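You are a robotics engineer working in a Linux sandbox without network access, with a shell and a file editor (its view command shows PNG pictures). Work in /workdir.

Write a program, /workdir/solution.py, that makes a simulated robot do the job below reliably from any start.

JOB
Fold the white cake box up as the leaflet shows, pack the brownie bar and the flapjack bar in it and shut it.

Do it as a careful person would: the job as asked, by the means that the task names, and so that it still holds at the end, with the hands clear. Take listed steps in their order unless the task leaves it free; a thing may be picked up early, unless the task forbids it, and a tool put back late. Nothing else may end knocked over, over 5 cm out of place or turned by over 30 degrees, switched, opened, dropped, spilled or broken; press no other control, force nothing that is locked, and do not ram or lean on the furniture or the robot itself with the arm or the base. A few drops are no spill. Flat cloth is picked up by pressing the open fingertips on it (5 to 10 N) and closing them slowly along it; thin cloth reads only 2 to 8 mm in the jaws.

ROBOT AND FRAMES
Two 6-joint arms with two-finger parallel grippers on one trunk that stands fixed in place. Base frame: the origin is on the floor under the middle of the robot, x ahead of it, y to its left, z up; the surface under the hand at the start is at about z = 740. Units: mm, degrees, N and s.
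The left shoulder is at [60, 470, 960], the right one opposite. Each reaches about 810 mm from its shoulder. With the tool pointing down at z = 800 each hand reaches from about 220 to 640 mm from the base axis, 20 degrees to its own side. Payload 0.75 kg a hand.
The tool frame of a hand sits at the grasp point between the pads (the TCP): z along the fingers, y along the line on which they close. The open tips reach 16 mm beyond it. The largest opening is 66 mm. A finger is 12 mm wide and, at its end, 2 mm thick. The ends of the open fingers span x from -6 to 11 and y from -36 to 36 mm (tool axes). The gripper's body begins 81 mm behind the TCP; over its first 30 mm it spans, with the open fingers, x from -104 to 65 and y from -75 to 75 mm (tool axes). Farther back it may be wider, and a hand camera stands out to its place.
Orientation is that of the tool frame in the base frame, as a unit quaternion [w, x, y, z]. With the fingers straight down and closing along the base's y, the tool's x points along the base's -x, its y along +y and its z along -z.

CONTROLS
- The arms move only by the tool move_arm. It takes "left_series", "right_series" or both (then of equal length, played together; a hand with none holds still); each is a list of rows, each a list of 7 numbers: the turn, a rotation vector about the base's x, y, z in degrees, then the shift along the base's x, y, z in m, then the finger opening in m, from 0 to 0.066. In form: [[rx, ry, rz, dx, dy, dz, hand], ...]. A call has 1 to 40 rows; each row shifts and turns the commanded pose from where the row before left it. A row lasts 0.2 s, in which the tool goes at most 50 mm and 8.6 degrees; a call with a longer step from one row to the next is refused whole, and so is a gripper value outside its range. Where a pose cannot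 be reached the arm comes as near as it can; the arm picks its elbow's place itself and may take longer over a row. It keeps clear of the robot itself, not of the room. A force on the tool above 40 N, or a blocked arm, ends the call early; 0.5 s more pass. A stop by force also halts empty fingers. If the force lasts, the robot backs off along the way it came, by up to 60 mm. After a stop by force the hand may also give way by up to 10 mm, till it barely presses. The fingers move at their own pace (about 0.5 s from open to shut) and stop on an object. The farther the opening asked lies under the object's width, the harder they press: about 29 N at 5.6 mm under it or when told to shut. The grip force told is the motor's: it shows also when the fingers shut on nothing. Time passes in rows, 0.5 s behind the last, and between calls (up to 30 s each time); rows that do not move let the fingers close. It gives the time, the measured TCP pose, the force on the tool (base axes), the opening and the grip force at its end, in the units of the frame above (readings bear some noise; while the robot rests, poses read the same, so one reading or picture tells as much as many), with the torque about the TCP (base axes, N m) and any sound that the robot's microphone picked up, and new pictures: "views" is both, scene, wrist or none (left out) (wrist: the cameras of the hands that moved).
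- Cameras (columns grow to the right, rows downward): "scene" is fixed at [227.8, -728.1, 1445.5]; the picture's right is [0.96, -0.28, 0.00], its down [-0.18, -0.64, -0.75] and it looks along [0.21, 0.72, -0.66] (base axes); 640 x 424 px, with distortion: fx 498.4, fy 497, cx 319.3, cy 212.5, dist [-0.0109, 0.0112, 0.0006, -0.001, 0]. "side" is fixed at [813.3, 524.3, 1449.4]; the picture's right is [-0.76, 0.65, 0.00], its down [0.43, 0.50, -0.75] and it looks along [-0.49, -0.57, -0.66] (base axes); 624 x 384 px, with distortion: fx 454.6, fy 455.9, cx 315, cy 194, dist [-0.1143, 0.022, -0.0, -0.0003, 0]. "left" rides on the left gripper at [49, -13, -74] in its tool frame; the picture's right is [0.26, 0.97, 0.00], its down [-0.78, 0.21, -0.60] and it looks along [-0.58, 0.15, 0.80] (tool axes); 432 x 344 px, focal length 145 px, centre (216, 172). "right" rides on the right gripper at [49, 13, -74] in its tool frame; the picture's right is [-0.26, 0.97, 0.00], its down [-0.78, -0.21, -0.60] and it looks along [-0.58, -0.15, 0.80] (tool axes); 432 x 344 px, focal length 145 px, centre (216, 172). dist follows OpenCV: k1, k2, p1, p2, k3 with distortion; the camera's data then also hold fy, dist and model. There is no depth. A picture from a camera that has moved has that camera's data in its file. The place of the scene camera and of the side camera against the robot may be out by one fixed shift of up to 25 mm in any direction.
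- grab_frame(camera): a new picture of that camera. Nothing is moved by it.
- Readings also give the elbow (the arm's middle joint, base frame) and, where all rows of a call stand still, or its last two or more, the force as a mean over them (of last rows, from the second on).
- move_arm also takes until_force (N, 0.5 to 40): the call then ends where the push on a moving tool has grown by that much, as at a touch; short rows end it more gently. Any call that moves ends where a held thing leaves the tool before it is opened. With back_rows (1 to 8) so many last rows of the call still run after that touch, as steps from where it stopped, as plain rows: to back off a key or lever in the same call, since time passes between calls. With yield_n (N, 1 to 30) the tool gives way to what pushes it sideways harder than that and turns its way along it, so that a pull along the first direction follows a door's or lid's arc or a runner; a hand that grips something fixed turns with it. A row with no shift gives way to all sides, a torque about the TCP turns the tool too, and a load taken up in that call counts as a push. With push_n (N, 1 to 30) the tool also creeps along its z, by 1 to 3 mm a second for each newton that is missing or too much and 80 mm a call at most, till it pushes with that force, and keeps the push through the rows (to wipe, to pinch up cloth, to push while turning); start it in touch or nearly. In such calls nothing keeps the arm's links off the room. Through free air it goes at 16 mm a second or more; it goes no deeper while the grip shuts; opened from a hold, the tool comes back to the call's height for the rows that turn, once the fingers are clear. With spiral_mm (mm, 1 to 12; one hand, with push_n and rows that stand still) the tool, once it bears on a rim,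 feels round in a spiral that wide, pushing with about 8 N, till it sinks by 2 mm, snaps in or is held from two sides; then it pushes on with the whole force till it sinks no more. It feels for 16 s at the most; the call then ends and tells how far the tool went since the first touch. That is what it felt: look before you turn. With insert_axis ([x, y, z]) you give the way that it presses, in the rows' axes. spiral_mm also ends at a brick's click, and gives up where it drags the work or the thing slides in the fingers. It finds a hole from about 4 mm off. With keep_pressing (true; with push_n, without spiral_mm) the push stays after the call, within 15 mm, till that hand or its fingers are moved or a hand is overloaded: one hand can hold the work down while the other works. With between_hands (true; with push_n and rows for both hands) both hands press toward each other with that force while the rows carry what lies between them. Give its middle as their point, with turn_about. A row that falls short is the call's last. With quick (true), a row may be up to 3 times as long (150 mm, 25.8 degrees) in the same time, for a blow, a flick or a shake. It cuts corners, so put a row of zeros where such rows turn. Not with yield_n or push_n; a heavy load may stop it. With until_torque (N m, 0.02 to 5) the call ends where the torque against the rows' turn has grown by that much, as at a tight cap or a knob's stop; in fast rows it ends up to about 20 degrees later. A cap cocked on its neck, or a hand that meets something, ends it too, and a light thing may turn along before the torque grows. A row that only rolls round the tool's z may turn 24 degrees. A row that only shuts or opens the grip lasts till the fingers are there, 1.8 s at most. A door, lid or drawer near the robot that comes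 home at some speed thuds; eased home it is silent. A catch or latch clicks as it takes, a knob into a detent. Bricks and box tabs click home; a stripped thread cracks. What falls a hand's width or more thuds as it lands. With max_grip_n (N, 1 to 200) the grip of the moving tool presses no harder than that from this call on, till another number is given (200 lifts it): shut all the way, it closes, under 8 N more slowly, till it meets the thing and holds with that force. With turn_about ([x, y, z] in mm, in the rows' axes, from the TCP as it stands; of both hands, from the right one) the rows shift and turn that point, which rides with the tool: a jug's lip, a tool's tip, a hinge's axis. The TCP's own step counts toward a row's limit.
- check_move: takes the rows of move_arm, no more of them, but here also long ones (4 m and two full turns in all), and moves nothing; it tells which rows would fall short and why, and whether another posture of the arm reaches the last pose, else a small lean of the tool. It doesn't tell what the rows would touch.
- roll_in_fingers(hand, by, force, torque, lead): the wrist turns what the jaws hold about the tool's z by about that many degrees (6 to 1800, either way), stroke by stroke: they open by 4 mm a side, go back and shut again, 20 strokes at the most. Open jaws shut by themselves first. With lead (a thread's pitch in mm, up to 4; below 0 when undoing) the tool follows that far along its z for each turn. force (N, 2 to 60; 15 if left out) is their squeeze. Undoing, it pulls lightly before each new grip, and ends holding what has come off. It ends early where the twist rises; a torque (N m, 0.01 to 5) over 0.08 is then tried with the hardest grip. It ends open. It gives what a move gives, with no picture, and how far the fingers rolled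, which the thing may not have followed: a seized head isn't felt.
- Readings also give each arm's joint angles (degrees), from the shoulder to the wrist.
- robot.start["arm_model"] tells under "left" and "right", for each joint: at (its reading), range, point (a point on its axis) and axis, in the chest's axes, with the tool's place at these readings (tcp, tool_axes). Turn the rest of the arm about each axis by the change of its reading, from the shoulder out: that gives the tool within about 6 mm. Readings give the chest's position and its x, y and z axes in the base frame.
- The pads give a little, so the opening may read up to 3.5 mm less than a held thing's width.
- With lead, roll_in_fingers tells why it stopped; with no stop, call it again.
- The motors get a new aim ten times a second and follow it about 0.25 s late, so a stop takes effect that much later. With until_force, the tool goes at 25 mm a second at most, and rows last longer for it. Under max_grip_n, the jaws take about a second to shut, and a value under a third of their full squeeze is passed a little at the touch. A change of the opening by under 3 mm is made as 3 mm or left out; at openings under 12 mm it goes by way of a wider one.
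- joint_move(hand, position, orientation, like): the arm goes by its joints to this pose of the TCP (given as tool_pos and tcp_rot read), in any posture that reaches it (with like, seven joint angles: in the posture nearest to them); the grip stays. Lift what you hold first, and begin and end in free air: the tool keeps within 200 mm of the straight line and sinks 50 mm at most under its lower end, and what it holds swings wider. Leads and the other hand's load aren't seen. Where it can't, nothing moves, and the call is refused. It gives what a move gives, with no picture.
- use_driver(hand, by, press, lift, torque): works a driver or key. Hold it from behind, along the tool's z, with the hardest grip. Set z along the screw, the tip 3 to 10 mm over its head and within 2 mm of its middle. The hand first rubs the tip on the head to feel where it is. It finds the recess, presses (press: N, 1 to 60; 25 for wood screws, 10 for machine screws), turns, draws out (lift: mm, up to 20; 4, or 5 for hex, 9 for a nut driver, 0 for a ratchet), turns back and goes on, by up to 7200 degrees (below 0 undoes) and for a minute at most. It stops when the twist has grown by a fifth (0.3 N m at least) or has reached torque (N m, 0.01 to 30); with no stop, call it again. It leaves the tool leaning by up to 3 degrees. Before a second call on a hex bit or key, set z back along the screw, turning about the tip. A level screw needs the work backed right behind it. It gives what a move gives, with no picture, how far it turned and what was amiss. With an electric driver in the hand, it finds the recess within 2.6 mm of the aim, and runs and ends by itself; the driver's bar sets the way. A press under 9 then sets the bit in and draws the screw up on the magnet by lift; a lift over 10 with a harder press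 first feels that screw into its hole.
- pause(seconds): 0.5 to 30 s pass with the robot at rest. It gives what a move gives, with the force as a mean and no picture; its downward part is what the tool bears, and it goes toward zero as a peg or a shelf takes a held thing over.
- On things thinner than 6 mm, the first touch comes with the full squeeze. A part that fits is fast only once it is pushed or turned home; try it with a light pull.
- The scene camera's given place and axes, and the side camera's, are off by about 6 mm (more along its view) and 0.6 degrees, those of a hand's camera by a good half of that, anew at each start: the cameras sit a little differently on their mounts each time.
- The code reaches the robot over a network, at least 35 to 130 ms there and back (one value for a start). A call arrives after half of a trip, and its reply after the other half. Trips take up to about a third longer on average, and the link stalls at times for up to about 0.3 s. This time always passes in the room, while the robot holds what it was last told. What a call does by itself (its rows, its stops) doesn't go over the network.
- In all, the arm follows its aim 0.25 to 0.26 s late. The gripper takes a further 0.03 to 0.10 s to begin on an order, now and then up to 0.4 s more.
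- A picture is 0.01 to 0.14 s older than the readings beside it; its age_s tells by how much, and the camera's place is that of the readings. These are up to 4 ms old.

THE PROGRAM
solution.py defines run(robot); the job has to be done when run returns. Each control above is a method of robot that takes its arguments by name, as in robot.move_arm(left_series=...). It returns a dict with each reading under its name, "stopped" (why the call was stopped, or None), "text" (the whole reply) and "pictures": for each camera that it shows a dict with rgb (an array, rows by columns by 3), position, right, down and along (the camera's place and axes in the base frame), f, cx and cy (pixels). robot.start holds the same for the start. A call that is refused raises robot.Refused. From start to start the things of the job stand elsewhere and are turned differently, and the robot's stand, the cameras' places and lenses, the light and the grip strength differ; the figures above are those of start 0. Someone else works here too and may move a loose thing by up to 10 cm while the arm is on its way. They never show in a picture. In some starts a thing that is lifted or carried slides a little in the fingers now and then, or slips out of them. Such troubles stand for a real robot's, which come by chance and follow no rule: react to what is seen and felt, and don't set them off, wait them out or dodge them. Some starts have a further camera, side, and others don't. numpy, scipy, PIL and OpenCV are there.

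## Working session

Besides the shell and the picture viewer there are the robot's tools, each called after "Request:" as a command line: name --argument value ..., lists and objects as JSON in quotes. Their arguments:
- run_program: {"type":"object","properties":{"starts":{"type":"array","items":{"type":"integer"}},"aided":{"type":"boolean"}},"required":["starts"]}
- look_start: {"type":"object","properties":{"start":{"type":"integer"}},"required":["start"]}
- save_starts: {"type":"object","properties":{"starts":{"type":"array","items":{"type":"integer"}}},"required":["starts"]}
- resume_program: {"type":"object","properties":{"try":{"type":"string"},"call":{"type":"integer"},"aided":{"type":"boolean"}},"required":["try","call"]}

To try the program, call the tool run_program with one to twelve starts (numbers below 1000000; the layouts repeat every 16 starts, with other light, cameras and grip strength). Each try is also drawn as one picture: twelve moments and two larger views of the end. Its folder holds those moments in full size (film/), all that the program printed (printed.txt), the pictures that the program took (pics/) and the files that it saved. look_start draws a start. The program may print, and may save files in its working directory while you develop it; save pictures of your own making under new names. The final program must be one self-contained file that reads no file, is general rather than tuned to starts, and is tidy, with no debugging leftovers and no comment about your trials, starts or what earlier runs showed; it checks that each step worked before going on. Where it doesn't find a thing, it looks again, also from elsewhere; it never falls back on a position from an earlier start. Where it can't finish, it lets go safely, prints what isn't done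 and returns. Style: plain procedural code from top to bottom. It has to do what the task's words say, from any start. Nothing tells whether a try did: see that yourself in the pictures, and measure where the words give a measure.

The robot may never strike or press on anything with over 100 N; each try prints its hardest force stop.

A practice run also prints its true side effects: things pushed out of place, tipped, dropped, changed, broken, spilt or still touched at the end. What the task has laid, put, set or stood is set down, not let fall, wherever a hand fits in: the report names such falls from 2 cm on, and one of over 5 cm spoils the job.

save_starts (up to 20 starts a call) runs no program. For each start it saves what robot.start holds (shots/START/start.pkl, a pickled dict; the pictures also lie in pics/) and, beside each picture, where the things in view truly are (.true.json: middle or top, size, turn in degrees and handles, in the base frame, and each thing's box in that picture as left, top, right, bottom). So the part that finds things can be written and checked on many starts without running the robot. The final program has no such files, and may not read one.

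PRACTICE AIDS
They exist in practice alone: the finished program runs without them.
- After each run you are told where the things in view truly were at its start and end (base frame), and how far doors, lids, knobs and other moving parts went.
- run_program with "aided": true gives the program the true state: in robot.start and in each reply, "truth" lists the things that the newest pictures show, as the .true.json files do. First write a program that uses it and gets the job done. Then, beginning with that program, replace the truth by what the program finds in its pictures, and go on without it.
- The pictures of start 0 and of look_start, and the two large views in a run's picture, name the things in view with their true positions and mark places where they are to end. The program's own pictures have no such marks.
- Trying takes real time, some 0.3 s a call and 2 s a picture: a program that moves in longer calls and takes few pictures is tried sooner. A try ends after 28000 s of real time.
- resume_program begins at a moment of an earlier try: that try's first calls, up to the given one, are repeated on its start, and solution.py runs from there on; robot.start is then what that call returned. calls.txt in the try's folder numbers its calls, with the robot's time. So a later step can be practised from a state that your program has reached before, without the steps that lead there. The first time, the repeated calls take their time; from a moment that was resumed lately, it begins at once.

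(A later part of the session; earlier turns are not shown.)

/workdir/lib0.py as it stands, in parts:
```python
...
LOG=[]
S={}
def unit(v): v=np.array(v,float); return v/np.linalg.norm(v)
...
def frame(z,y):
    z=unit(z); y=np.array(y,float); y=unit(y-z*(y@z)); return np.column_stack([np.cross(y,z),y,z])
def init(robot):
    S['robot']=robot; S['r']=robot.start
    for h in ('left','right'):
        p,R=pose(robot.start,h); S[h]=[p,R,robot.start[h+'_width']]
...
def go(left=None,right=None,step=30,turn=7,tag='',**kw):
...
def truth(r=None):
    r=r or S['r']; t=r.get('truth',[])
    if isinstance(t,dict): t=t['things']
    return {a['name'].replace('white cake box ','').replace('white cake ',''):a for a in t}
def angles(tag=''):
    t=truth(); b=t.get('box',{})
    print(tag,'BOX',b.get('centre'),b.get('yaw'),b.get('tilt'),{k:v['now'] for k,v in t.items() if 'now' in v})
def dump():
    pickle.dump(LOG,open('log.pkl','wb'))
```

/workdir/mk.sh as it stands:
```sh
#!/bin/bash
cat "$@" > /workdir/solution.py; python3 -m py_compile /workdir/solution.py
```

View /workdir/v/a.png

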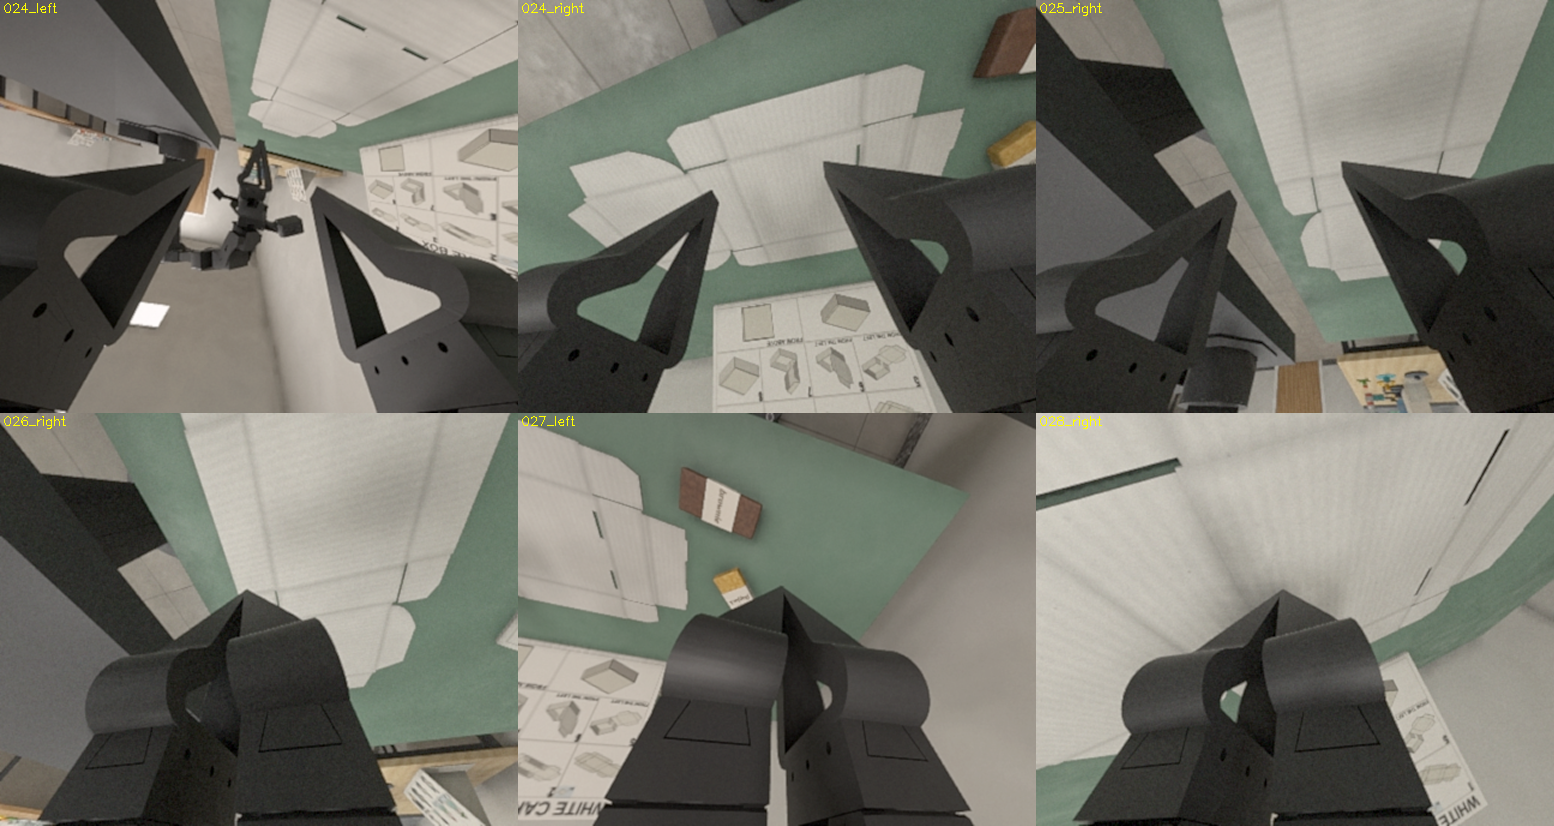

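View /workdir/v/b.png

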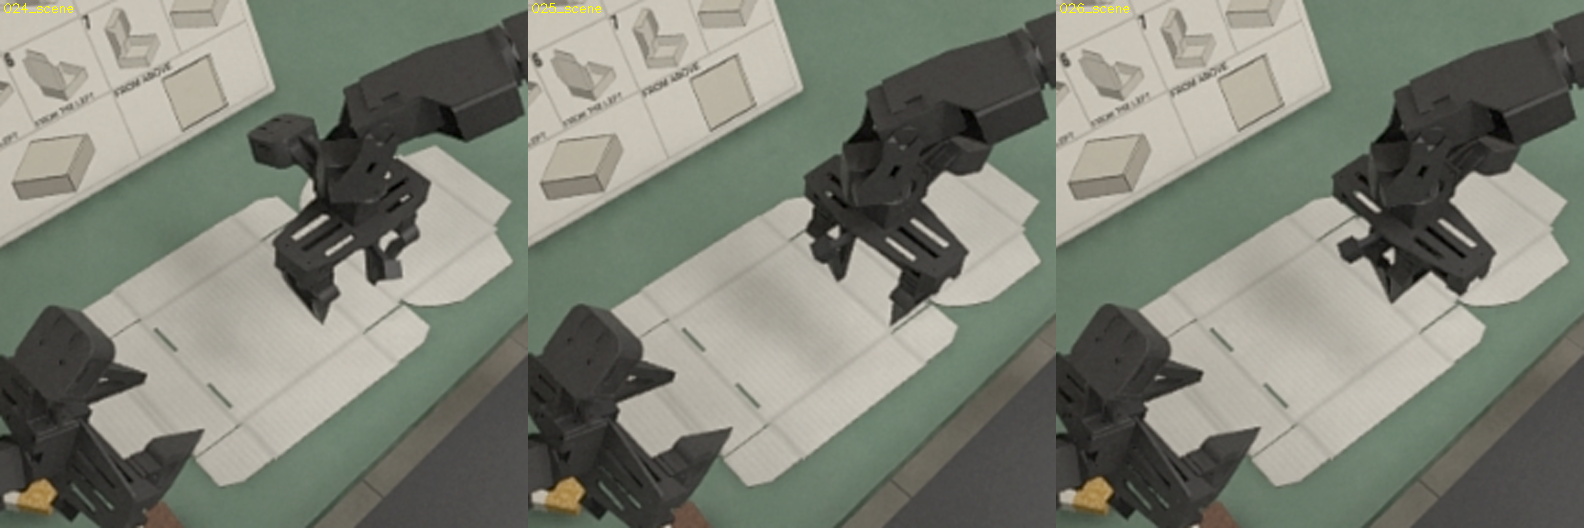

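```bash
cd /workdir; cat > kin.py <<'E'
import numpy as np,pickle
from scipy.spatial.transform import Rotation as Rot
np.set_printoptions(precision=2, suppress=True, linewidth=200)
L1=np.hypot(60,300); 
def rx(a): c,s=np.cos(a),np.sin(a); return np.array([[1,0,0],[0,c,-s],[0,s,c]])
def ry(a): c,s=np.cos(a),np.sin(a); return np.array([[c,0,s],[0,1,0],[-s,0,c]])
def rz(a): c,s=np.cos(a),np.sin(a); return np.array([[c,-s,0],[s,c,0],[0,0,1]])
class Arm:
    def __init__(s,start,h):
        m=start['arm_model'][h]; k=[0,1,3,4,5,6]
        s.at=np.radians(np.array(m['at'])[k]); s.pt=np.array(m['point'])[k]+[0,0,960]; s.ax=np.array(m['axis'])[k]
        s.ax/=np.linalg.norm(s.ax,axis=1)[:,None]
        s.tcp=np.array(m['tcp'])+[0,0,960]; s.R=Rot.from_matrix(np.array(m['tool_axes']).T).as_matrix(); s.rng=np.radians(np.array(m['range'])[k])
    def fk(s,q):
        R=np.eye(3); t=np.zeros(3); A=[];P=[]
        for i in range(6):
            A.append(R@s.ax[i]); P.append(R@s.pt[i]+t)
            Ri=Rot.from_rotvec(s.ax[i]*(q[i]-s.at[i])).as_matrix()
            t=R@(s.pt[i]-Ri@s.pt[i])+t; R=R@Ri
        p=R@s.tcp+t; A=np.array(A);P=np.array(P)
        return p,R@s.R,np.vstack([np.cross(A,p-P).T,A.T])
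    def ik(s,p,R,q):
        q=q.copy()
        for _ in range(30):
            p0,R0,J=s.fk(q); e=np.r_[p-p0,Rot.from_matrix(R@R0.T).as_rotvec()]
            q+=np.linalg.solve(J,e)
            if np.abs(e).max()<1e-7: break
        return q
def pose(r,h):
    q=r[h+'_tcp_rot']; return np.array(r[h+'_tool_pos'],float), Rot.from_quat([q[1],q[2],q[3],q[0]]).as_matrix()
def jq(r,h): return np.radians(np.array(r[h+'_joint angles'])[[0,1,3,4,5,6]])
if __name__=='__main__':
    st=pickle.load(open('shots/10/start.pkl','rb')); LOG=pickle.load(open('runs/002_start10/log.pkl','rb'))
    a=Arm(st,'right'); X=[];T=[]
    for tag,r,cmd in LOG[:25]:
        q=jq(r,'right'); p,R=pose(r,'right'); p0,R0,J=a.fk(q)
        qm=a.ik(p,R,q); qc=a.ik(*cmd['right'][:2],q)
        tau=J[:3].T@r['right_wrist_force']/1000+J[3:].T@r['right_ft_torque']
        print(tag,p-p0,np.degrees(qc-qm),tau); X.append(qc-qm);T.append(tau)
    X=np.array(X);T=np.array(T)
    for j in range(6): print(j,np.polyfit(X[:,j],T[:,j],1))
E
python3 kin.py; pip list 2>/dev/null
```

```text
a [0.07 0.31 0.25] [-0.15 -1.01  0.32 -0.22 -0.37  0.03] [ 0.17 -0.05 -4.39  0.09 -2.84  0.02]
still [ 0.5  -0.07 -0.15] [-0.11 -0.96  0.1  -0.13 -0.12  0.05] [ 0.01  0.2  -4.17  0.07 -2.77  0.01]
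still [ 0.4  -0.17 -0.15] [-0.11 -0.93  0.07 -0.13 -0.11  0.05] [ 0.29  0.43 -3.88  0.17 -2.7   0.01]
still [-0.09  0.21 -0.64] [-0.1  -0.91  0.07 -0.13 -0.14  0.06] [ 0.37  0.22 -4.08  0.24 -2.78 -0.  ]
y2 [ 0.19  0.47 -0.05] [ 0.11 -0.63 -0.29 -0.13 -0.06  0.27] [ 0.    0.64 -2.02  0.04 -1.7  -0.  ]
y2 [-0.09  0.11 -0.34] [ 0.38 -0.34 -0.66 -0.22  0.1   0.56] [-0.45  2.22  1.97 -0.18  0.12  0.01]
y2 [ 0.03  0.13 -0.02] [ 0.26 -0.   -0.87 -0.15  0.22  0.31] [-0.34  2.35  2.64 -0.15  0.41 -0.01]
y2 [0.01 0.44 0.11] [ 0.14  0.13 -0.63 -0.16  0.01  0.19] [-0.48  1.96  3.31 -0.2   1.17 -0.03]
-y2 [0.01 0.54 0.31] [-0.08 -0.12 -0.24 -0.16 -0.13 -0.03] [-0.3   0.58 -0.26 -0.11 -0.56  0.01]
-y2 [0.31 0.14 0.31] [-0.22 -0.35  0.09 -0.16 -0.23 -0.17] [ 0.41 -0.35 -3.04  0.24 -1.91  0.05]
-y2 [0.6  0.36 0.59] [-0.22 -0.62  0.32 -0.15 -0.35 -0.18] [ 0.28 -0.39 -4.19  0.19 -2.66  0.03]
-y2 [ 0.57 -0.02 -0.05] [-0.2  -0.67 -0.1  -0.14 -0.05 -0.16] [ 0.6  -0.08 -4.4   0.42 -2.73  0.06]
z2 [0.1  0.29 0.15] [-0.18 -0.75 -0.35 -0.14  0.28 -0.14] [ 0.27  0.81 -2.65  0.19 -2.45  0.06]
z2 [ 0.11  0.4  -0.05] [-0.1  -0.77 -0.49 -0.13  0.12 -0.06] [ 0.3   1.63 -0.87  0.22 -1.65  0.07]
z2 [0.12 0.28 0.33] [-0.05 -0.87 -0.67 -0.2   0.15  0.01] [ 0.32  2.69  1.38  0.19 -0.65  0.03]
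z2 [-0.2   0.17  0.34] [-0.11 -0.92 -0.71 -0.12  0.16 -0.08] [ 0.34  2.79  1.76  0.23 -0.44  0.03]
-z2 [-0.39 -0.1  -0.54] [-0.1  -0.82 -0.37 -0.12 -0.27 -0.07] [-0.13  1.8  -0.25  0.01 -0.98  0.06]
-z2 [-0.22 -0.1  -0.51] [ 0.02 -0.61 -0.26 -0.13 -0.11  0.06] [ 0.12  0.27 -3.    0.13 -1.97  0.04]
-z2 [ 0.14  0.17 -0.01] [ 0.03 -0.51  0.   -0.14 -0.31  0.08] [-0.11 -0.46 -4.27  0.01 -2.5   0.03]
-z2 [0.26 0.48 0.38] [ 0.01 -0.38  0.01 -0.15 -0.28  0.06] [ 0.1  -0.3  -4.14  0.13 -2.5   0.07]
b [-0.13  0.19 -0.34] [ 0.01  1.24 -1.5   0.13  0.49 -0.04] [-0.49  0.83  4.15 -0.14  2.84 -0.01]
c [ 0.11 -0.25 -0.38] [-0.39  0.36  0.23  1.09 -1.56 -0.34] [-0.31  1.07  4.8  -0.04  2.81  0.01]
d [0.16 0.13 0.4 ] [-0.39  0.38  0.2   1.23 -1.46 -0.71] [-0.48  0.37  2.63 -0.11  1.91 -0.01]
e [ 0.21 -0.11  0.34] [-0.01  0.92 -0.89 -0.5   0.31  0.4 ] [ 0.59 -1.01 -2.53  0.04 -0.94 -0.05]
touch [ 0.03  0.1  -0.3 ] [ 0.1   4.54 -1.59 -0.48 -2.05  0.22] [-0.52  1.2  -1.31 -0.1  -0.95 -0.05]
0 [-39.92  -0.02]
1 [0.48 0.78]
2 [-156.93   -1.97]
3 [-5.25  0.06]
4 [-36.25  -1.2 ]
5 [-2.78  0.02]
```

```bash
cd /workdir; cat >> lib0.py <<'E'
def boxframe(c,yaw):
    a=np.radians(yaw); S['c']=np.array([c[0],c[1],740.]); S['B']=np.array([[np.cos(a),-np.sin(a),0],[np.sin(a),np.cos(a),0],[0,0,1]])
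def W(p): return S['c']+S['B']@np.array(p,float)
def WR(z,y): return S['B']@frame(z,y)
def tip(p,R,off,w): return (W(p)-R@np.array(off,float),R,w)
def resync(h):
    p,R=pose(S['r'],h); return p
def touch(h,dist=40,f=5,d=(0,0,-1),tag='touch',**kw):
    p0=S[h][0].copy(); d=unit(d)
    r=go(**{h:(p0+d*dist,None,None)},step=4,until_force=f,tag=tag,**kw)
    if r['stopped']:
        p,_=pose(r,h); S[h][0]=p0+d*((p-p0)@d)
    return r
E
cat > exp/e2.py <<'E'
def run(robot):
    init(robot); boxframe((425,-81),-4.5)
    RL=WR([0.15,-0.4,-1],[1,0,0]); RR=WR([0.25,0.1,-1],[1,0,0])
    RL=WR([0.15,-0.4,-1],[-1,0,0])
    o=[2.5,-33,16]
    go(left=tip([20,60,40],RL,[2.5,0,16],0),right=tip([-155,-50,40],RR,o,66),tag='pre',views='both')
    touch('left',50,6)
    go(left=(S['left'][0]+[0,0,-4],None,None),tag='press')
    r=touch('right',50,4,views='both'); angles()
    go(right=(S['right'][0]+S['B']@[28,0,0],None,None),step=4,tag='in',views='both'); angles()
    for i in range(5):
        go(right=(S['right'][0]+S['B']@[2+2*i,0,8],None,None),step=3,tag='up',views='both'); angles()
    dump()
E
./mk.sh lib0.py exp/e2.py
```

```text
(no output)
```

Request:
run_program --starts '[10]' --aided true

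```text
start 10: the program ran to its end; ended at 16 s after 10 calls; force stops 0; side effects: none; picture: runs/003_start10/film.png
truly, at the start (base frame, mm): white cake box middle [425.0, -81.0, 741.0], turned 176.0 degrees; brownie bar middle [322.0, 174.0, 749.0], turned -9.0 degrees; white cake box inside top [425.0, -83.0, 743.0], turned 176.0 degrees; flapjack bar middle [457.0, 212.0, 749.0], turned -56.0 degrees; white cake box right side middle [317.0, -73.0, 741.0], turned to -0.0 degrees (shut 90.0, open 0.0); white cake box right back ear middle [309.0, -185.0, 741.0], turned to 0.0 degrees (shut 90.0, open 0.0); white cake box inner wall middle [439.0, 91.0, 741.0], turned to -0.0 degrees (shut 90.0, open 0.0); white cake box back wall middle [417.0, -194.0, 741.0], turned to -0.0 degrees (shut 90.0, open 0.0); white cake box right front ear middle [326.0, 39.0, 741.0], turned to -0.0 degrees (shut 90.0, open 0.0); white cake box wall top middle [436.0, 61.0, 741.0], turned to -0.0 degrees (shut 90.0, open 0.0); white cake box front wall middle [434.0, 32.0, 741.0], turned to -0.0 degrees (shut 90.0, open 0.0); white cake box right lid wing middle [311.0, -298.0, 741.0], turned to 0.0 degrees (shut 90.0, open 0.0); white cake box left side middle [533.0, -90.0, 741.0], turned to -0.0 degrees (shut 90.0, open 0.0); white cake box lid middle [408.0, -302.0, 741.0], turned to 0.0 degrees (shut 90.0, open 0.0); white cake box left back ear middle [524.0, -202.0, 741.0], turned to 0.0 degrees (shut 90.0, open 0.0); white cake box left front ear middle [542.0, 23.0, 741.0], turned to -0.0 degrees (shut 90.0, open 0.0)
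truly, at the end (base frame, mm): white cake box middle [425.0, -81.0, 741.0], turned 176.0 degrees; brownie bar middle [322.0, 174.0, 749.0], turned -9.0 degrees; white cake box inside top [425.0, -83.0, 743.0], turned 176.0 degrees; flapjack bar middle [457.0, 212.0, 749.0], turned -56.0 degrees; white cake box front wall middle [434.0, 32.0, 741.0], turned to -0.0 degrees (shut 90.0, open 0.0); white cake box wall top middle [436.0, 61.0, 741.0], turned to -0.0 degrees (shut 90.0, open 0.0); white cake box inner wall middle [439.0, 91.0, 741.0], turned to -0.0 degrees (shut 90.0, open 0.0); white cake box left front ear middle [542.0, 23.0, 741.0], turned to -0.0 degrees (shut 90.0, open 0.0); white cake box right side middle [317.0, -73.0, 741.0], turned to -0.0 degrees (shut 90.0, open 0.0); white cake box right back ear middle [309.0, -185.0, 741.0], turned to 0.0 degrees (shut 90.0, open 0.0); white cake box left side middle [533.0, -90.0, 741.0], turned to -0.0 degrees (shut 90.0, open 0.0); white cake box right front ear middle [326.0, 39.0, 741.0], turned to -0.0 degrees (shut 90.0, open 0.0); white cake box back wall middle [417.0, -194.0, 741.0], turned to -0.0 degrees (shut 90.0, open 0.0); white cake box right lid wing middle [311.0, -298.0, 741.0], turned to 0.0 degrees (shut 90.0, open 0.0); white cake box lid middle [408.0, -302.0, 741.0], turned to 0.0 degrees (shut 90.0, open 0.0); white cake box left back ear middle [524.0, -202.0, 741.0], turned to 0.0 degrees (shut 90.0, open 0.0)
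truly, parts that move: white cake box right side turns from 90 (shut) to 0 (open) degrees: -0 at the start, -0 to -0 on the way, -0 at the end; white cake box right back ear turns from 90 (shut) to 0 (open) degrees: 0 at the start, 0 to 0 on the way, 0 at the end; white cake box inner wall turns from 90 (shut) to 0 (open) degrees: -0 at the start, -0 to -0 on the way, -0 at the end; white cake box back wall turns from 90 (shut) to 0 (open) degrees: -0 at the start, -0 to -0 on the way, -0 at the end; white cake box right front ear turns from 90 (shut) to 0 (open) degrees: -0 at the start, -0 to -0 on the way, -0 at the end; white cake box wall top turns from 90 (shut) to 0 (open) degrees: -0 at the start, -0 to -0 on the way, -0 at the end; white cake box front wall turns from 90 (shut) to 0 (open) degrees: -0 at the start, -0 to -0 on the way, -0 at the end; white cake box right lid wing turns from 90 (shut) to 0 (open) degrees: 0 at the start, 0 to 0 on the way, 0 at the end
 741.0] 176.0 0 {'front wall': -0.0, 'wall top': -0.0, 'right side': -0.0, 'right back ear': 0.0, 'inner wall': -0.0, 'left front ear': -0.0, 'left side': -0.0, 'right front ear': -0.0, 'back wall': -0.0, 'right lid wing': 0.0, 'left back ear': 0.0, 'lid': 0.0}
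up t=10.4 right p=[ 321.9 -131.   817.5] d=[-2.3 -2.9 -1.1] dR=[-1.4 -0.6 -0.2] F=[-5.0, -6.7, -1.2] w=65.9 J=[57.3, 22.5, 0.0, 110.3, -17.8, 37.7, 165.8] stop=None
 BOX [425.0, -81.0, 741.0] 176.0 0 {'front wall': -0.0, 'wall top': -0.0, 'right side': -0.0, 'right back ear': 0.0, 'inner wall': -0.0, 'left front ear': -0.0, 'left side': -0.0, 'right front ear': -0.0, 'back wall': -0.0, 'right lid wing': 0.0, 'left back ear': 0.0, 'lid': 0.0}
up t=11.6 right p=[ 325.1 -132.3  820. ] d=[-3.  -3.9 -6.6] dR=[-1.9 -0.1 -0.4] F=[-2.2, -3.0, -5.7] w=65.9 J=[56.8, 22.6, 0.0, 109.5, -17.1, 39.0, 164.5] stop=None
 BOX [425.0, -81.0, 741.0] 176.0 0 {'front wall': -0.0, 'wall top': -0.0, 'right side': -0.0, 'right back ear': 0.0, 'inner wall': -0.0, 'left front ear': -0.0, 'left side': -0.0, 'right front ear': -0.0, 'back wall': -0.0, 'right lid wing': 0.0, 'left back ear': 0.0, 'lid': 0.0}
up t=13.0 right p=[ 330.3 -134.5  823.7] d=[ -3.8  -5.7 -10.9] dR=[-2.5  0.3 -0.3] F=[-0.5, 0.3, -8.6] w=65.9 J=[56.0, 22.5, 0.0, 108.5, -16.3, 40.4, 162.8] stop=None
 BOX [425.0, -81.0, 741.0] 176.0 0 {'front wall': -0.0, 'wall top': -0.0, 'right side': -0.0, 'right back ear': 0.0, 'inner wall': -0.0, 'left front ear': -0.0, 'left side': -0.0, 'right front ear': -0.0, 'back wall': -0.0, 'right lid wing': 0.0, 'left back ear': 0.0, 'lid': 0.0}
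up t=14.4 right p=[ 338.8 -134.8  831. ] d=[ -3.3  -5.3 -11.6] dR=[-2.5  0.3 -0.3] F=[-1.2, -0.5, -9.2] w=65.9 J=[55.0, 22.4, 0.0, 107.0, -15.5, 41.9, 160.9] stop=None
 BOX [425.0, -81.0, 741.0] 176.0 0 {'front wall': -0.0, 'wall top': -0.0, 'right side': -0.0, 'inner wall': -0.0, 'right back ear': 0.0, 'left front ear': -0.0, 'left side': -0.0, 'right front ear': -0.0, 'back wall': -0.0, 'right lid wing': 0.0, 'lid': 0.0, 'left back ear': 0.0}
up t=16.0 right p=[ 348.6 -135.5  838.9] d=[ -3.5  -5.2 -11.7] dR=[-2.5  0.5 -0.3] F=[-1.6, -0.1, -8.1] w=65.9 J=[53.7, 22.1, 0.0, 105.4, -14.6, 43.4, 158.7] stop=None
 BOX [425.0, -81.0, 741.0] 176.0 0 {'front wall': -0.0, 'wall top': -0.0, 'inner wall': -0.0, 'left front ear': -0.0, 'right side': -0.0, 'right back ear': 0.0, 'left side': -0.0, 'right front ear': -0.0, 'back wall': -0.0, 'right lid wing': 0.0, 'lid': 0.0, 'left back ear': 0.0}
```

```bash
cd /workdir; grep -v BOX runs/003_start10/printed.txt | cut -c1-150 | head -8
```

```text
pre t=3.4 left p=[444.8 -10.5 791.3] d=[-3.3  3.9 -2.5] dR=[2.1 0.5 0.2] F=[-12.7, 15.6, 3.2] w=0.0 J=[48.5, 52.5, 0.0, 60.6, 11.7, 48.3, 129.3] stop=
pre t=3.4 right p=[ 295.1 -127.1  813.3] d=[ 0.8 -1.4 10.2] dR=[-1.  -0.7 -0.2] F=[1.6, 1.6, 5.5] w=65.9 J=[61.0, 21.6, 0.0, 113.3, -19.6, 36.3, 171.3
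touch t=5.0 left p=[444.5  -9.8 777.5] d=[-3.6  4.6 33.7] dR=[2.5 0.8 0.4] F=[-6.5, 8.6, -1.2] w=0.0 J=[48.5, 54.0, 0.0, 60.3, 11.8, 47.6, 129.2] stop
press t=5.7 left p=[444.6  -9.9 777.7] d=[-3.5  4.5  4.2] dR=[2.5 0.8 0.4] F=[-4.5, 6.1, 1.0] w=0.0 J=[48.5, 54.0, 0.0, 60.3, 11.8, 47.6, 129.2] stop=
touch t=7.0 right p=[ 294.3 -127.6  810.6] d=[ 0.  -1.9 57.5] dR=[-1.1 -0.6 -0.5] F=[-0.5, -1.3, -1.9] w=65.9 J=[61.2, 21.9, 0.0, 113.3, -19.8, 36.2, 
in t=9.2 right p=[ 320.6 -129.6  816.3] d=[-1.6 -1.7  5.7] dR=[-0.7 -0.8 -0.2] F=[-6.9, -9.9, 1.6] w=65.9 J=[57.6, 22.5, 0.0, 110.8, -18.4, 36.6, 166.
up t=10.4 right p=[ 321.9 -131.   817.5] d=[-2.3 -2.9 -1.1] dR=[-1.4 -0.6 -0.2] F=[-5.0, -6.7, -1.2] w=65.9 J=[57.3, 22.5, 0.0, 110.3, -17.8, 37.7, 16
up t=11.6 right p=[ 325.1 -132.3  820. ] d=[-3.  -3.9 -6.6] dR=[-1.9 -0.1 -0.4] F=[-2.2, -3.0, -5.7] w=65.9 J=[56.8, 22.6, 0.0, 109.5, -17.1, 39.0, 16
```

```bash
cd /workdir; python3 - <<'E'
s=open('lib0.py').read()
s=s.replace("LOG=[]","LOG=[]\nOUT=open('out.txt','w')\ndef print(*a):\n    OUT.write(' '.join(map(str,a))+'\\n'); OUT.flush()")
k=open('kin.py').read()
s+=k[k.index('class Arm'):k.index('def pose')]+k[k.index('def jq'):k.index('if __name__')]
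open('lib0.py','w').write(s)
E
cat > exp/e3.py <<'E'
def run(robot):
    init(robot); b=truth(robot.start)['box']; boxframe(b['centre'],b['yaw']+180)
    rng=np.random.default_rng(int(b['centre'][0]))
    D=frame([0,0,-1],[0,1,0]); park={'left':[330,330,980],'right':[330,-380,980]}
    go(left=(park['left'],D,66),right=(park['right'],D,66),views='both')
    for h in ('right','left'):
        A=Arm(robot.start,h); sg=1 if h=='left' else -1; n=0
        for it in range(3000):
            if n>=26: break
            p=np.array([rng.uniform(300,480),rng.uniform(-220,30) if h=='right' else rng.uniform(-120,110),rng.uniform(830,920)])
            z=unit([rng.uniform(-.5,.5),-sg*rng.uniform(-.3,.9),-1]); a=rng.uniform(-2,2); R=frame(z,[np.sin(a),np.cos(a),0])
            wr=p-200*z
            if wr[0]<260 or wr[0]>500: continue
            q=jq(S['r'],h); p0,R0,_=S[h]; rv=Rot.from_matrix(R@R0.T).as_rotvec(); ok=True
            for t in np.linspace(0,1,15):
                pp=p0+t*(p-p0); RR=Rot.from_rotvec(t*rv).as_matrix()@R0
                q=A.ik(pp,RR,q)
                if not(np.all(q>A.rng[:,0]+.1) and np.all(q<A.rng[:,1]-.1) and q[4]>.3 and q[2]>.5) or np.linalg.norm(A.fk(q)[0]-pp)>.1: ok=False;break
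            if not ok: continue
            n+=1
            go(**{h:(p,R,66 if n%5 else 0)},tag='pose',views='both' if n%6==0 else 'wrist')
        go(**{h:(park[h],D,66)})
    dump()
E
./mk.sh lib0.py exp/e3.py
```

```text
(no output)
```

Request:
run_program --starts '[10,15]' --aided true

```text
start 10: the program ran to its end; ended at 188 s after 55 calls; force stops 0; side effects: none; picture: runs/004_start10/film.png
truly, at the start (base frame, mm): white cake box middle [425.0, -81.0, 741.0], turned 176.0 degrees; brownie bar middle [322.0, 174.0, 749.0], turned -9.0 degrees; white cake box inside top [425.0, -83.0, 743.0], turned 176.0 degrees; flapjack bar middle [457.0, 212.0, 749.0], turned -56.0 degrees; white cake box right side middle [317.0, -73.0, 741.0], turned to -0.0 degrees (shut 90.0, open 0.0); white cake box right back ear middle [309.0, -185.0, 741.0], turned to 0.0 degrees (shut 90.0, open 0.0); white cake box inner wall middle [439.0, 91.0, 741.0], turned to -0.0 degrees (shut 90.0, open 0.0); white cake box back wall middle [417.0, -194.0, 741.0], turned to -0.0 degrees (shut 90.0, open 0.0); white cake box right front ear middle [326.0, 39.0, 741.0], turned to -0.0 degrees (shut 90.0, open 0.0); white cake box wall top middle [436.0, 61.0, 741.0], turned to -0.0 degrees (shut 90.0, open 0.0); white cake box front wall middle [434.0, 32.0, 741.0], turned to -0.0 degrees (shut 90.0, open 0.0); white cake box right lid wing middle [311.0, -298.0, 741.0], turned to 0.0 degrees (shut 90.0, open 0.0); white cake box left side middle [533.0, -90.0, 741.0], turned to -0.0 degrees (shut 90.0, open 0.0); white cake box lid middle [408.0, -302.0, 741.0], turned to 0.0 degrees (shut 90.0, open 0.0); white cake box left back ear middle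 [524.0, -202.0, 741.0], turned to 0.0 degrees (shut 90.0, open 0.0); white cake box left front ear middle [542.0, 23.0, 741.0], turned to -0.0 degrees (shut 90.0, open 0.0)
truly, at the end (base frame, mm): white cake box middle [425.0, -81.0, 741.0], turned 176.0 degrees; brownie bar middle [322.0, 174.0, 749.0], turned -9.0 degrees; white cake box inside top [425.0, -83.0, 743.0], turned 176.0 degrees; flapjack bar middle [457.0, 212.0, 749.0], turned -56.0 degrees; white cake box lid flap middle [400.0, -405.0, 741.0], turned to 0.0 degrees (shut 90.0, open 0.0); white cake box right lid wing middle [311.0, -298.0, 741.0], turned to 0.0 degrees (shut 90.0, open 0.0); white cake box lid middle [408.0, -302.0, 741.0], turned to 0.0 degrees (shut 90.0, open 0.0); white cake box left lid wing middle [505.0, -313.0, 741.0], turned to 0.0 degrees (shut 90.0, open 0.0); white cake box right back ear middle [309.0, -185.0, 741.0], turned to 0.0 degrees (shut 90.0, open 0.0); white cake box back wall middle [417.0, -194.0, 741.0], turned to -0.0 degrees (shut 90.0, open 0.0); white cake box inner wall middle [439.0, 91.0, 741.0], turned to -0.0 degrees (shut 90.0, open 0.0); white cake box left back ear middle [524.0, -202.0, 741.0], turned to 0.0 degrees (shut 90.0, open 0.0); white cake box wall top middle [436.0, 61.0, 741.0], turned to -0.0 degrees (shut 90.0, open 0.0); white cake box right front ear middle [326.0, 39.0, 741.0], turned to -0.0 degrees (shut 90.0, open 0.0); white cake box right side middle [317.0, -73.0, 741.0], turned to -0.0 degrees (shut 90.0, open 0.0); white cake box front wall middle [434.0, 32.0, 741.0], turned to -0.0 degrees (shut 90.0, open 0.0)
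truly, parts that move: white cake box right side turns from 90 (shut) to 0 (open) degrees: -0 at the start, -0 to -0 on the way, -0 at the end; white cake box right back ear turns from 90 (shut) to 0 (open) degrees: 0 at the start, 0 to 0 on the way, 0 at the end; white cake box inner wall turns from 90 (shut) to 0 (open) degrees: -0 at the start, -0 to -0 on the way, -0 at the end; white cake box back wall turns from 90 (shut) to 0 (open) degrees: -0 at the start, -0 to -0 on the way, -0 at the end; white cake box right front ear turns from 90 (shut) to 0 (open) degrees: -0 at the start, -0 to -0 on the way, -0 at the end; white cake box wall top turns from 90 (shut) to 0 (open) degrees: -0 at the start, -0 to -0 on the way, -0 at the end; white cake box front wall turns from 90 (shut) to 0 (open) degrees: -0 at the start, -0 to -0 on the way, -0 at the end; white cake box right lid wing turns from 90 (shut) to 0 (open) degrees: 0 at the start, 0 to 0 on the way, 0 at the end

start 15: the program ran to its end; ended at 165 s after 55 calls; force stops 0; side effects: none; picture: runs/004_start15/film.png
truly, at the start (base frame, mm): white cake box middle [448.0, -91.0, 741.0], turned -178.0 degrees; brownie bar middle [321.0, 173.0, 749.0], turned -9.0 degrees; white cake box inside top [448.0, -93.0, 743.0], turned -178.0 degrees; flapjack bar middle [585.0, 151.0, 749.0], turned -30.0 degrees; white cake box right side middle [340.0, -95.0, 741.0], turned to -0.0 degrees (shut 90.0, open 0.0); white cake box right front ear middle [336.0, 17.0, 741.0], turned to -0.0 degrees (shut 90.0, open 0.0); white cake box right back ear middle [344.0, -208.0, 741.0], turned to 0.0 degrees (shut 90.0, open 0.0); white cake box front wall middle [444.0, 22.0, 741.0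], turned to -0.0 degrees (shut 90.0, open 0.0); white cake box back wall middle [452.0, -205.0, 741.0], turned to -0.0 degrees (shut 90.0, open 0.0); white cake box wall top middle [443.0, 52.0, 741.0], turned to -0.0 degrees (shut 90.0, open 0.0); white cake box inner wall middle [442.0, 81.0, 741.0], turned to -0.0 degrees (shut 90.0, open 0.0); white cake box left side middle [556.0, -88.0, 741.0], turned to -0.0 degrees (shut 90.0, open 0.0); white cake box right lid wing middle [359.0, -319.0, 741.0], turned to 0.0 degrees (shut 90.0, open 0.0); white cake box left front ear middle [552.0, 25.0, 741.0], turned to -0.0 degrees (shut 90.0, open 0.0); white cake box left back ear middle [560.0, -200.0, 741.0], turned to 0.0 degrees (shut 90.0, open 0.0); white cake box lid middle [456.0, -313.0, 741.0], turned to 0.0 degrees (shut 90.0, open 0.0)
truly, at the end (base frame, mm): white cake box middle [448.0, -91.0, 741.0], turned -178.0 degrees; brownie bar middle [321.0, 173.0, 749.0], turned -9.0 degrees; white cake box inside top [448.0, -93.0, 743.0], turned -178.0 degrees; flapjack bar middle [585.0, 151.0, 749.0], turned -30.0 degrees; white cake box right lid wing middle [359.0, -319.0, 741.0], turned to 0.0 degrees (shut 90.0, open 0.0); white cake box lid flap middle [460.0, -416.0, 741.0], turned to 0.0 degrees (shut 90.0, open 0.0); white cake box lid middle [456.0, -313.0, 741.0], turned to 0.0 degrees (shut 90.0, open 0.0); white cake box right back ear middle [344.0, -208.0, 741.0], turned to 0.0 degrees (shut 90.0, open 0.0); white cake box back wall middle [452.0, -205.0, 741.0], turned to -0.0 degrees (shut 90.0, open 0.0); white cake box left lid wing middle [554.0, -313.0, 741.0], turned to 0.0 degrees (shut 90.0, open 0.0); white cake box inner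 wall middle [442.0, 81.0, 741.0], turned to -0.0 degrees (shut 90.0, open 0.0); white cake box right side middle [340.0, -95.0, 741.0], turned to -0.0 degrees (shut 90.0, open 0.0); white cake box left back ear middle [560.0, -200.0, 741.0], turned to 0.0 degrees (shut 90.0, open 0.0); white cake box wall top middle [443.0, 52.0, 741.0], turned to -0.0 degrees (shut 90.0, open 0.0); white cake box right front ear middle [336.0, 17.0, 741.0], turned to -0.0 degrees (shut 90.0, open 0.0); white cake box front wall middle [444.0, 22.0, 741.0], turned to -0.0 degrees (shut 90.0, open 0.0)
truly, parts that move: white cake box right side turns from 90 (shut) to 0 (open) degrees: -0 at the start, -0 to -0 on the way, -0 at the end; white cake box right front ear turns from 90 (shut) to 0 (open) degrees: -0 at the start, -0 to -0 on the way, -0 at the end; white cake box right back ear turns from 90 (shut) to 0 (open) degrees: 0 at the start, 0 to 0 on the way, 0 at the end; white cake box front wall turns from 90 (shut) to 0 (open) degrees: -0 at the start, -0 to -0 on the way, -0 at the end; white cake box back wall turns from 90 (shut) to 0 (open) degrees: -0 at the start, -0 to -0 on the way, -0 at the end; white cake box wall top turns from 90 (shut) to 0 (open) degrees: -0 at the start, -0 to -0 on the way, -0 at the end; white cake box inner wall turns from 90 (shut) to 0 (open) degrees: -0 at the start, -0 to -0 on the way, -0 at the end; white cake box left side turns from 90 (shut) to 0 (open) degrees: -0 at the start, -0 to -0 on the way, -0 at the end
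```

```bash
cd /workdir; ls runs
```

```text
002_start10
003_start10
004_start10
004_start15
```

```bash
cd /workdir; cat > fit0.py <<'E'
import numpy as np,pickle,cv2,sys
from scipy.spatial.transform import Rotation as Rot
from scipy.optimize import least_squares
from scipy.ndimage import map_coordinates
from kin import *
HALF=np.array([(0,199.5),(28,199.5),(28,202.5),(62,202.5),(62,199.5),(76.5,199.5),(79.5,146.3),(83,142.5),(123,142.5),(133.5,123),(133.5,84),(135,84),(135,-84),(133.5,-84),(133.5,-123),(123,-142.5),(83,-142.5),
 (77,-145),(90,-152),(105,-168),(122,-198),(122,-278),(77,-296),(77,-303),(72,-303),(60,-347),(0,-347)],float)
def samples(H,ds=6):
    out=[]
    for i in range(len(H)-1):
        a,b=H[i],H[i+1]; L=np.linalg.norm(b-a)
        if L<10: continue
        for t in np.linspace(2.5/L,1-2.5/L,max(2,int(L/ds))):
            for m in (1,-1): out.append((i,t,m))
    return np.array(out)
def pts(H,sm,z=2.5):
    i=sm[:,0].astype(int); t=sm[:,1:2]; a=H[i]; b=H[i+1]; d=(b-a)/np.linalg.norm(b-a,axis=1)[:,None]
    n=np.c_[-d[:,1],d[:,0]]; M=np.c_[sm[:,2],np.ones(len(sm))]
    return np.c_[(a+t*(b-a))*M,np.full(len(sm),z)],np.c_[n*M,np.zeros(len(sm))],np.c_[d*M,np.zeros(len(sm))]
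def proj(p,C,Rc,P):
    q=(P-C)@Rc; z=np.maximum(q[:,2],1e-3); x=q[:,0]/z; y=q[:,1]/z
    if 'dist' in p:
        k1,k2,p1,p2,k3=p['dist']; r=np.minimum(x*x+y*y,1.5); g=1+k1*r+k2*r*r+k3*r**3
        x,y=x*g+2*p1*x*y+p2*(r+2*x*x),y*g+p1*(r+2*y*y)+2*p2*x*y
    return np.c_[p['f']*x+p['cx'],p.get('fy',p['f'])*y+p['cy']]-0.5
def feats(p):
    im=p['rgb'].astype('f4'); b=cv2.GaussianBlur(im,(0,0),1.2)
    g=np.log((b[...,1]+4)/(b[...,0]+4)); L=b.mean(2)
    ref=np.median(g[L>np.percentile(L,92)]); g-=ref
    return cv2.GaussianBlur(im[...,0],(0,0),0.6),(g>0.14)&(L>25),(abs(g)<0.08)&(L>0.55*np.percentile(L,95))
def measure(p,F,C,Rc,P,N,T,rng):
    red,green,white=F; u=proj(p,C,Rc,P); t=proj(p,C,Rc,P+T)-u; t/=np.linalg.norm(t,axis=1)[:,None]+1e-9
    n=np.c_[-t[:,1],t[:,0]]; n*=np.sign(((proj(p,C,Rc,P+N)-u)*n).sum(1))[:,None]
    s=np.arange(-rng-4,rng+4.01,.5); xy=u[:,None]+s[None,:,None]*n[:,None]
    get=lambda im,o: map_coordinates(im.astype('f4'),[xy[...,1].clip(-9,2000),xy[...,0].clip(-9,2000)],order=o,cval=0)
    r=get(red,1); G=get(green,0); Wt=get(white,0); d=(r[:,7:-9]-r[:,9:-7])*G[:,16:]*Wt[:,:-16]
    k=d.argmax(1).clip(1,d.shape[1]-2); i=np.arange(len(k)); a,b,c=d[i,k-1],d[i,k],d[i,k+1]
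    ok=(b>8)&(a>0)&(c>0)&(b>=a)&(b>=c)
    off=s[k+8]+.5*np.clip(.5*(a-c)/np.minimum(a-2*b+c,-1e-6),-1,1)
    return ok,u+off[:,None]*n,n
def cam(p): return p['position'].copy(),Rot.from_matrix(np.c_[p['right'],p['down'],p['along']]).as_matrix()
def fitcam(p,c,B,H=HALF):
    F=feats(p); sm=samples(H); P,N,T=pts(H,sm); P=c+P@B.T; N=N@B.T; T=T@B.T; C0,R0=cam(p); x=np.zeros(6)
    piv=C0+R0[:,2]*90
    def ap(x):
        D=Rot.from_rotvec(x[3:]/100).as_matrix(); return piv+D@(C0-piv)+x[:3],D@R0
    for rng,sc in ((22,6),(14,3),(8,2),(5,1),(3,.5),(3,.4)):
        ok,m,n=measure(p,F,*ap(x),P,N,T,rng)
        if ok.sum()<25: return None
        f=lambda x: np.r_[((proj(p,*ap(x),P[ok])-m[ok])*n[ok]).sum(1),x*0.02*sc]
        r=least_squares(f,x,loss='cauchy',f_scale=sc); x=r.x
    return dict(cam=ap(x),x=x,sm=sm[ok],m=m[ok],n=n[ok],rms=np.median(abs(r.fun))*1.48,p={k:v for k,v in p.items() if k!='rgb'})
def boxpose(s):
    c,ex,ey=pickle.load(open('poses.pkl','rb'))[s]; return np.r_[c,740.],np.array([[ex[0],ey[0],0],[ex[1],ey[1],0],[0,0,1]])
if __name__=='__main__':
    res=[]
    import os
    H=np.load('half.npy') if os.path.exists('half.npy') else HALF
    for s in (10,15):
        c,B=boxpose(s); LOG=pickle.load(open(f'runs/004_start{s}/log.pkl','rb')); prev=None
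        for k,(tag,r,cmd) in enumerate(LOG):
            for h in ('left','right'):
                if tag=='pose' and h in r.get('pictures',{}):
                    f=fitcam(r['pictures'][h],c,B,H)
                    if f: f.update(s=s,h=h,k=k,c=c,B=B,r={a:b for a,b in r.items() if a!='pictures'},cmd=cmd[h],prev=jq(LOG[k-1][1],h)); res.append(f)
                    if f and len(res)%6==0: print(s,h,k,len(f['m']),round(f['rms'],2),f['x'][:3],f['x'][3:]*.573)
    pickle.dump(res,open('fits.pkl','wb')); print(len(res),np.median([f['rms'] for f in res]))
E
python3 fit0.py
```

```text
10 right 6 121 0.13 [-1.63 10.09 -0.79] [ 3.52  0.5  -2.2 ]
10 right 12 150 0.19 [-8.98  7.19  3.03] [ 2.26  0.96 -2.48]
10 right 18 117 0.18 [-3.02  6.05  8.19] [ 1.94  1.03 -2.83]
10 right 24 162 0.2 [-0.13  6.83  4.12] [ 2.48  0.25 -2.8 ]
10 left 31 123 0.15 [-4.72 -5.04 -4.72] [ 1.23 -2.22 -0.39]
10 left 37 75 0.16 [-1.26 -6.63  0.46] [ 1.92 -1.7  -1.15]
10 left 43 165 0.14 [-2.87 -2.16 -0.05] [ 1.11 -2.39 -1.06]
10 left 49 144 0.17 [-6.66 -4.9  -4.31] [ 1.9  -2.05 -0.94]
15 right 2 124 0.2 [-2.86 -3.11 -4.3 ] [ 1.78  0.98 -3.09]
15 right 8 76 0.11 [ 2.02  7.51 -1.34] [ 2.59  0.58 -3.48]
15 right 14 135 0.18 [-0.28  7.27 -7.02] [ 1.82 -0.73 -3.47]
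15 right 20 86 0.15 [ 5.44 -6.92 -8.98] [ 2.56  1.37 -2.92]
15 right 26 158 0.16 [-0.95  0.59 -2.94] [ 2.52  1.66 -2.96]
15 left 33 109 0.13 [-2.46 -2.31 -3.91] [ 2.12 -2.78  0.97]
15 left 39 141 0.24 [-0.83 -0.2  -1.62] [ 1.46 -2.74  0.61]
15 left 45 140 0.27 [-4.65 -3.33 -2.2 ] [ 1.59 -2.16  1.47]
15 left 51 99 0.19 [-3.74 -0.21 -6.85] [ 1.86 -1.84  0.96]
104 0.1687385035244509
```

```bash
cd /workdir; cat > ba.py <<'E'
from fit0 import *
import os
res=pickle.load(open('fits.pkl','rb')); H0=np.load('half.npy') if os.path.exists('half.npy') else HALF
res=[f for f in res if f['rms']<.4 and len(f['m'])>60]
def resid(f,H,x,bias):
    P,_,_=pts(H,f['sm']); C,R=f['cam']; D=Rot.from_rotvec(x[3:]/100).as_matrix()
    return ((proj(f['p'],C+x[:3],D@R,f['c']+P@f['B'].T)-f['m'])*f['n']).sum(1)+bias
nH=H0.size; A=np.zeros((nH+1,nH+1)); b=np.zeros(nH+1)
for f in res:
    r=resid(f,H0,np.zeros(6),0); w=1/np.sqrt(1+(r/.4)**2)
    Jx=np.array([(resid(f,H0,np.eye(6)[i]*.01,0)-r)/.01 for i in range(6)]).T*w[:,None]
    JH=np.array([(resid(f,H0+np.eye(nH)[i].reshape(-1,2)*.01,np.zeros(6),0)-r)/.01 for i in range(nH)]+[np.ones(len(r))]).T*w[:,None]
    Pm=np.eye(len(r))-Jx@np.linalg.pinv(Jx); A+=JH.T@Pm@JH; b-=JH.T@Pm@(r*w)
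w=np.full(nH+1,.05); w[0]=w[nH-2]=1e5; w[10*2+2]=1e5; 
d=np.linalg.solve(A+np.diag(w),b)
H=H0+d[:-1].reshape(-1,2); print(np.round(H,1).tolist(),'bias',d[-1]); np.save('half.npy',H)
E
python3 ba.py; python3 fit0.py | tail -1; python3 ba.py; python3 fit0.py | tail -1
cat > rect.py <<'E'
from fit0 import *
res=pickle.load(open('fits.pkl','rb')); L={s:pickle.load(open(f'runs/004_start{s}/log.pkl','rb')) for s in (10,15)}
S=2.6; Y,X=np.meshgrid(np.arange(215,-360,-1/S),np.arange(145,-145,-1/S)); acc=np.zeros(X.shape);ws=np.zeros(X.shape)
for f in res:
    if f['rms']>.25: continue
    P=f['c']+np.c_[X.ravel(),Y.ravel(),np.full(X.size,2.5)]@f['B'].T; u=proj(f['p'],*f['cam'],P).astype('f4').reshape(*X.shape,2)
    p=L[f['s']][f['k']][1]['pictures'][f['h']]; red,g,w=feats(p); im=p['rgb'][...,0].astype('f4'); im/=np.median(im[w])
    ok=cv2.erode(cv2.morphologyEx((g|w).astype('u1'),cv2.MORPH_CLOSE,np.ones((7,7))),np.ones((7,7))).astype('f4')
    dz=((P-f['cam'][0])@f['cam'][1][:,2]).reshape(X.shape); d=np.linalg.norm(P-f['cam'][0],axis=1).reshape(X.shape)
    wt=cv2.remap(ok,u[...,0],u[...,1],1)*(dz>20)*(200/d)**8
    acc+=wt*cv2.remap(im,u[...,0],u[...,1],cv2.INTER_CUBIC); ws+=wt
im=cv2.cvtColor(np.clip((acc/(ws+1e-9)-.3)*300,0,255).astype('u1'),cv2.COLOR_GRAY2BGR)
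H=np.load('half.npy')
for x,y in H: cv2.circle(im,(int((215-y)*S+.5),int((145-x)*S+.5)),2,(0,0,255),-1)
for y in (146.3,139.7,86.7,83.2,-83.2,-86.7,-139.7,-303): cv2.line(im,(int((215-y)*S+.5),int(145*S)),(int((215-y)*S+.5),int(165*S)),(0,0,255))
for x in (-81.5,-77.1): cv2.line(im,(int(200*S),int((145-x)*S+.5)),(int(220*S),int((145-x)*S+.5)),(0,0,255))
cv2.imwrite('v/a.png',im)
E
python3 rect.py
```

```text
[[0.0, 198.9], [28.0, 198.9], [28.0, 201.8], [62.0, 201.9], [62.0, 199.0], [76.2, 198.8], [79.2, 146.3], [83.0, 143.9], [123.1, 144.1], [133.2, 123.9], [133.1, 84.0], [135.0, 84.0], [135.0, -84.0], [133.1, -84.0], [133.1, -123.0], [123.0, -143.1], [83.0, -143.1], [76.8, -145.4], [91.3, -150.9], [106.6, -166.9], [122.3, -195.9], [122.3, -278.8], [77.2, -296.5], [77.0, -303.0], [72.6, -303.2], [60.6, -347.8], [0.0, -347.7]] bias 0.12730514785325553
104 0.10884837179796292
[[0.0, 198.8], [28.0, 198.8], [28.0, 201.7], [62.0, 201.7], [62.0, 198.9], [76.1, 198.7], [79.2, 146.3], [83.0, 144.1], [123.0, 144.2], [133.1, 124.0], [133.0, 84.0], [135.0, 84.0], [135.0, -84.0], [133.0, -84.0], [133.1, -123.0], [123.0, -143.2], [83.0, -143.2], [76.8, -145.5], [91.7, -150.7], [106.6, -166.6], [122.4, -195.2], [122.4, -278.9], [77.2, -296.6], [77.0, -303.0], [72.7, -303.2], [60.7, -347.9], [0.0, -347.9]] bias 0.08981004215465972
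104 0.1005555739872153
```

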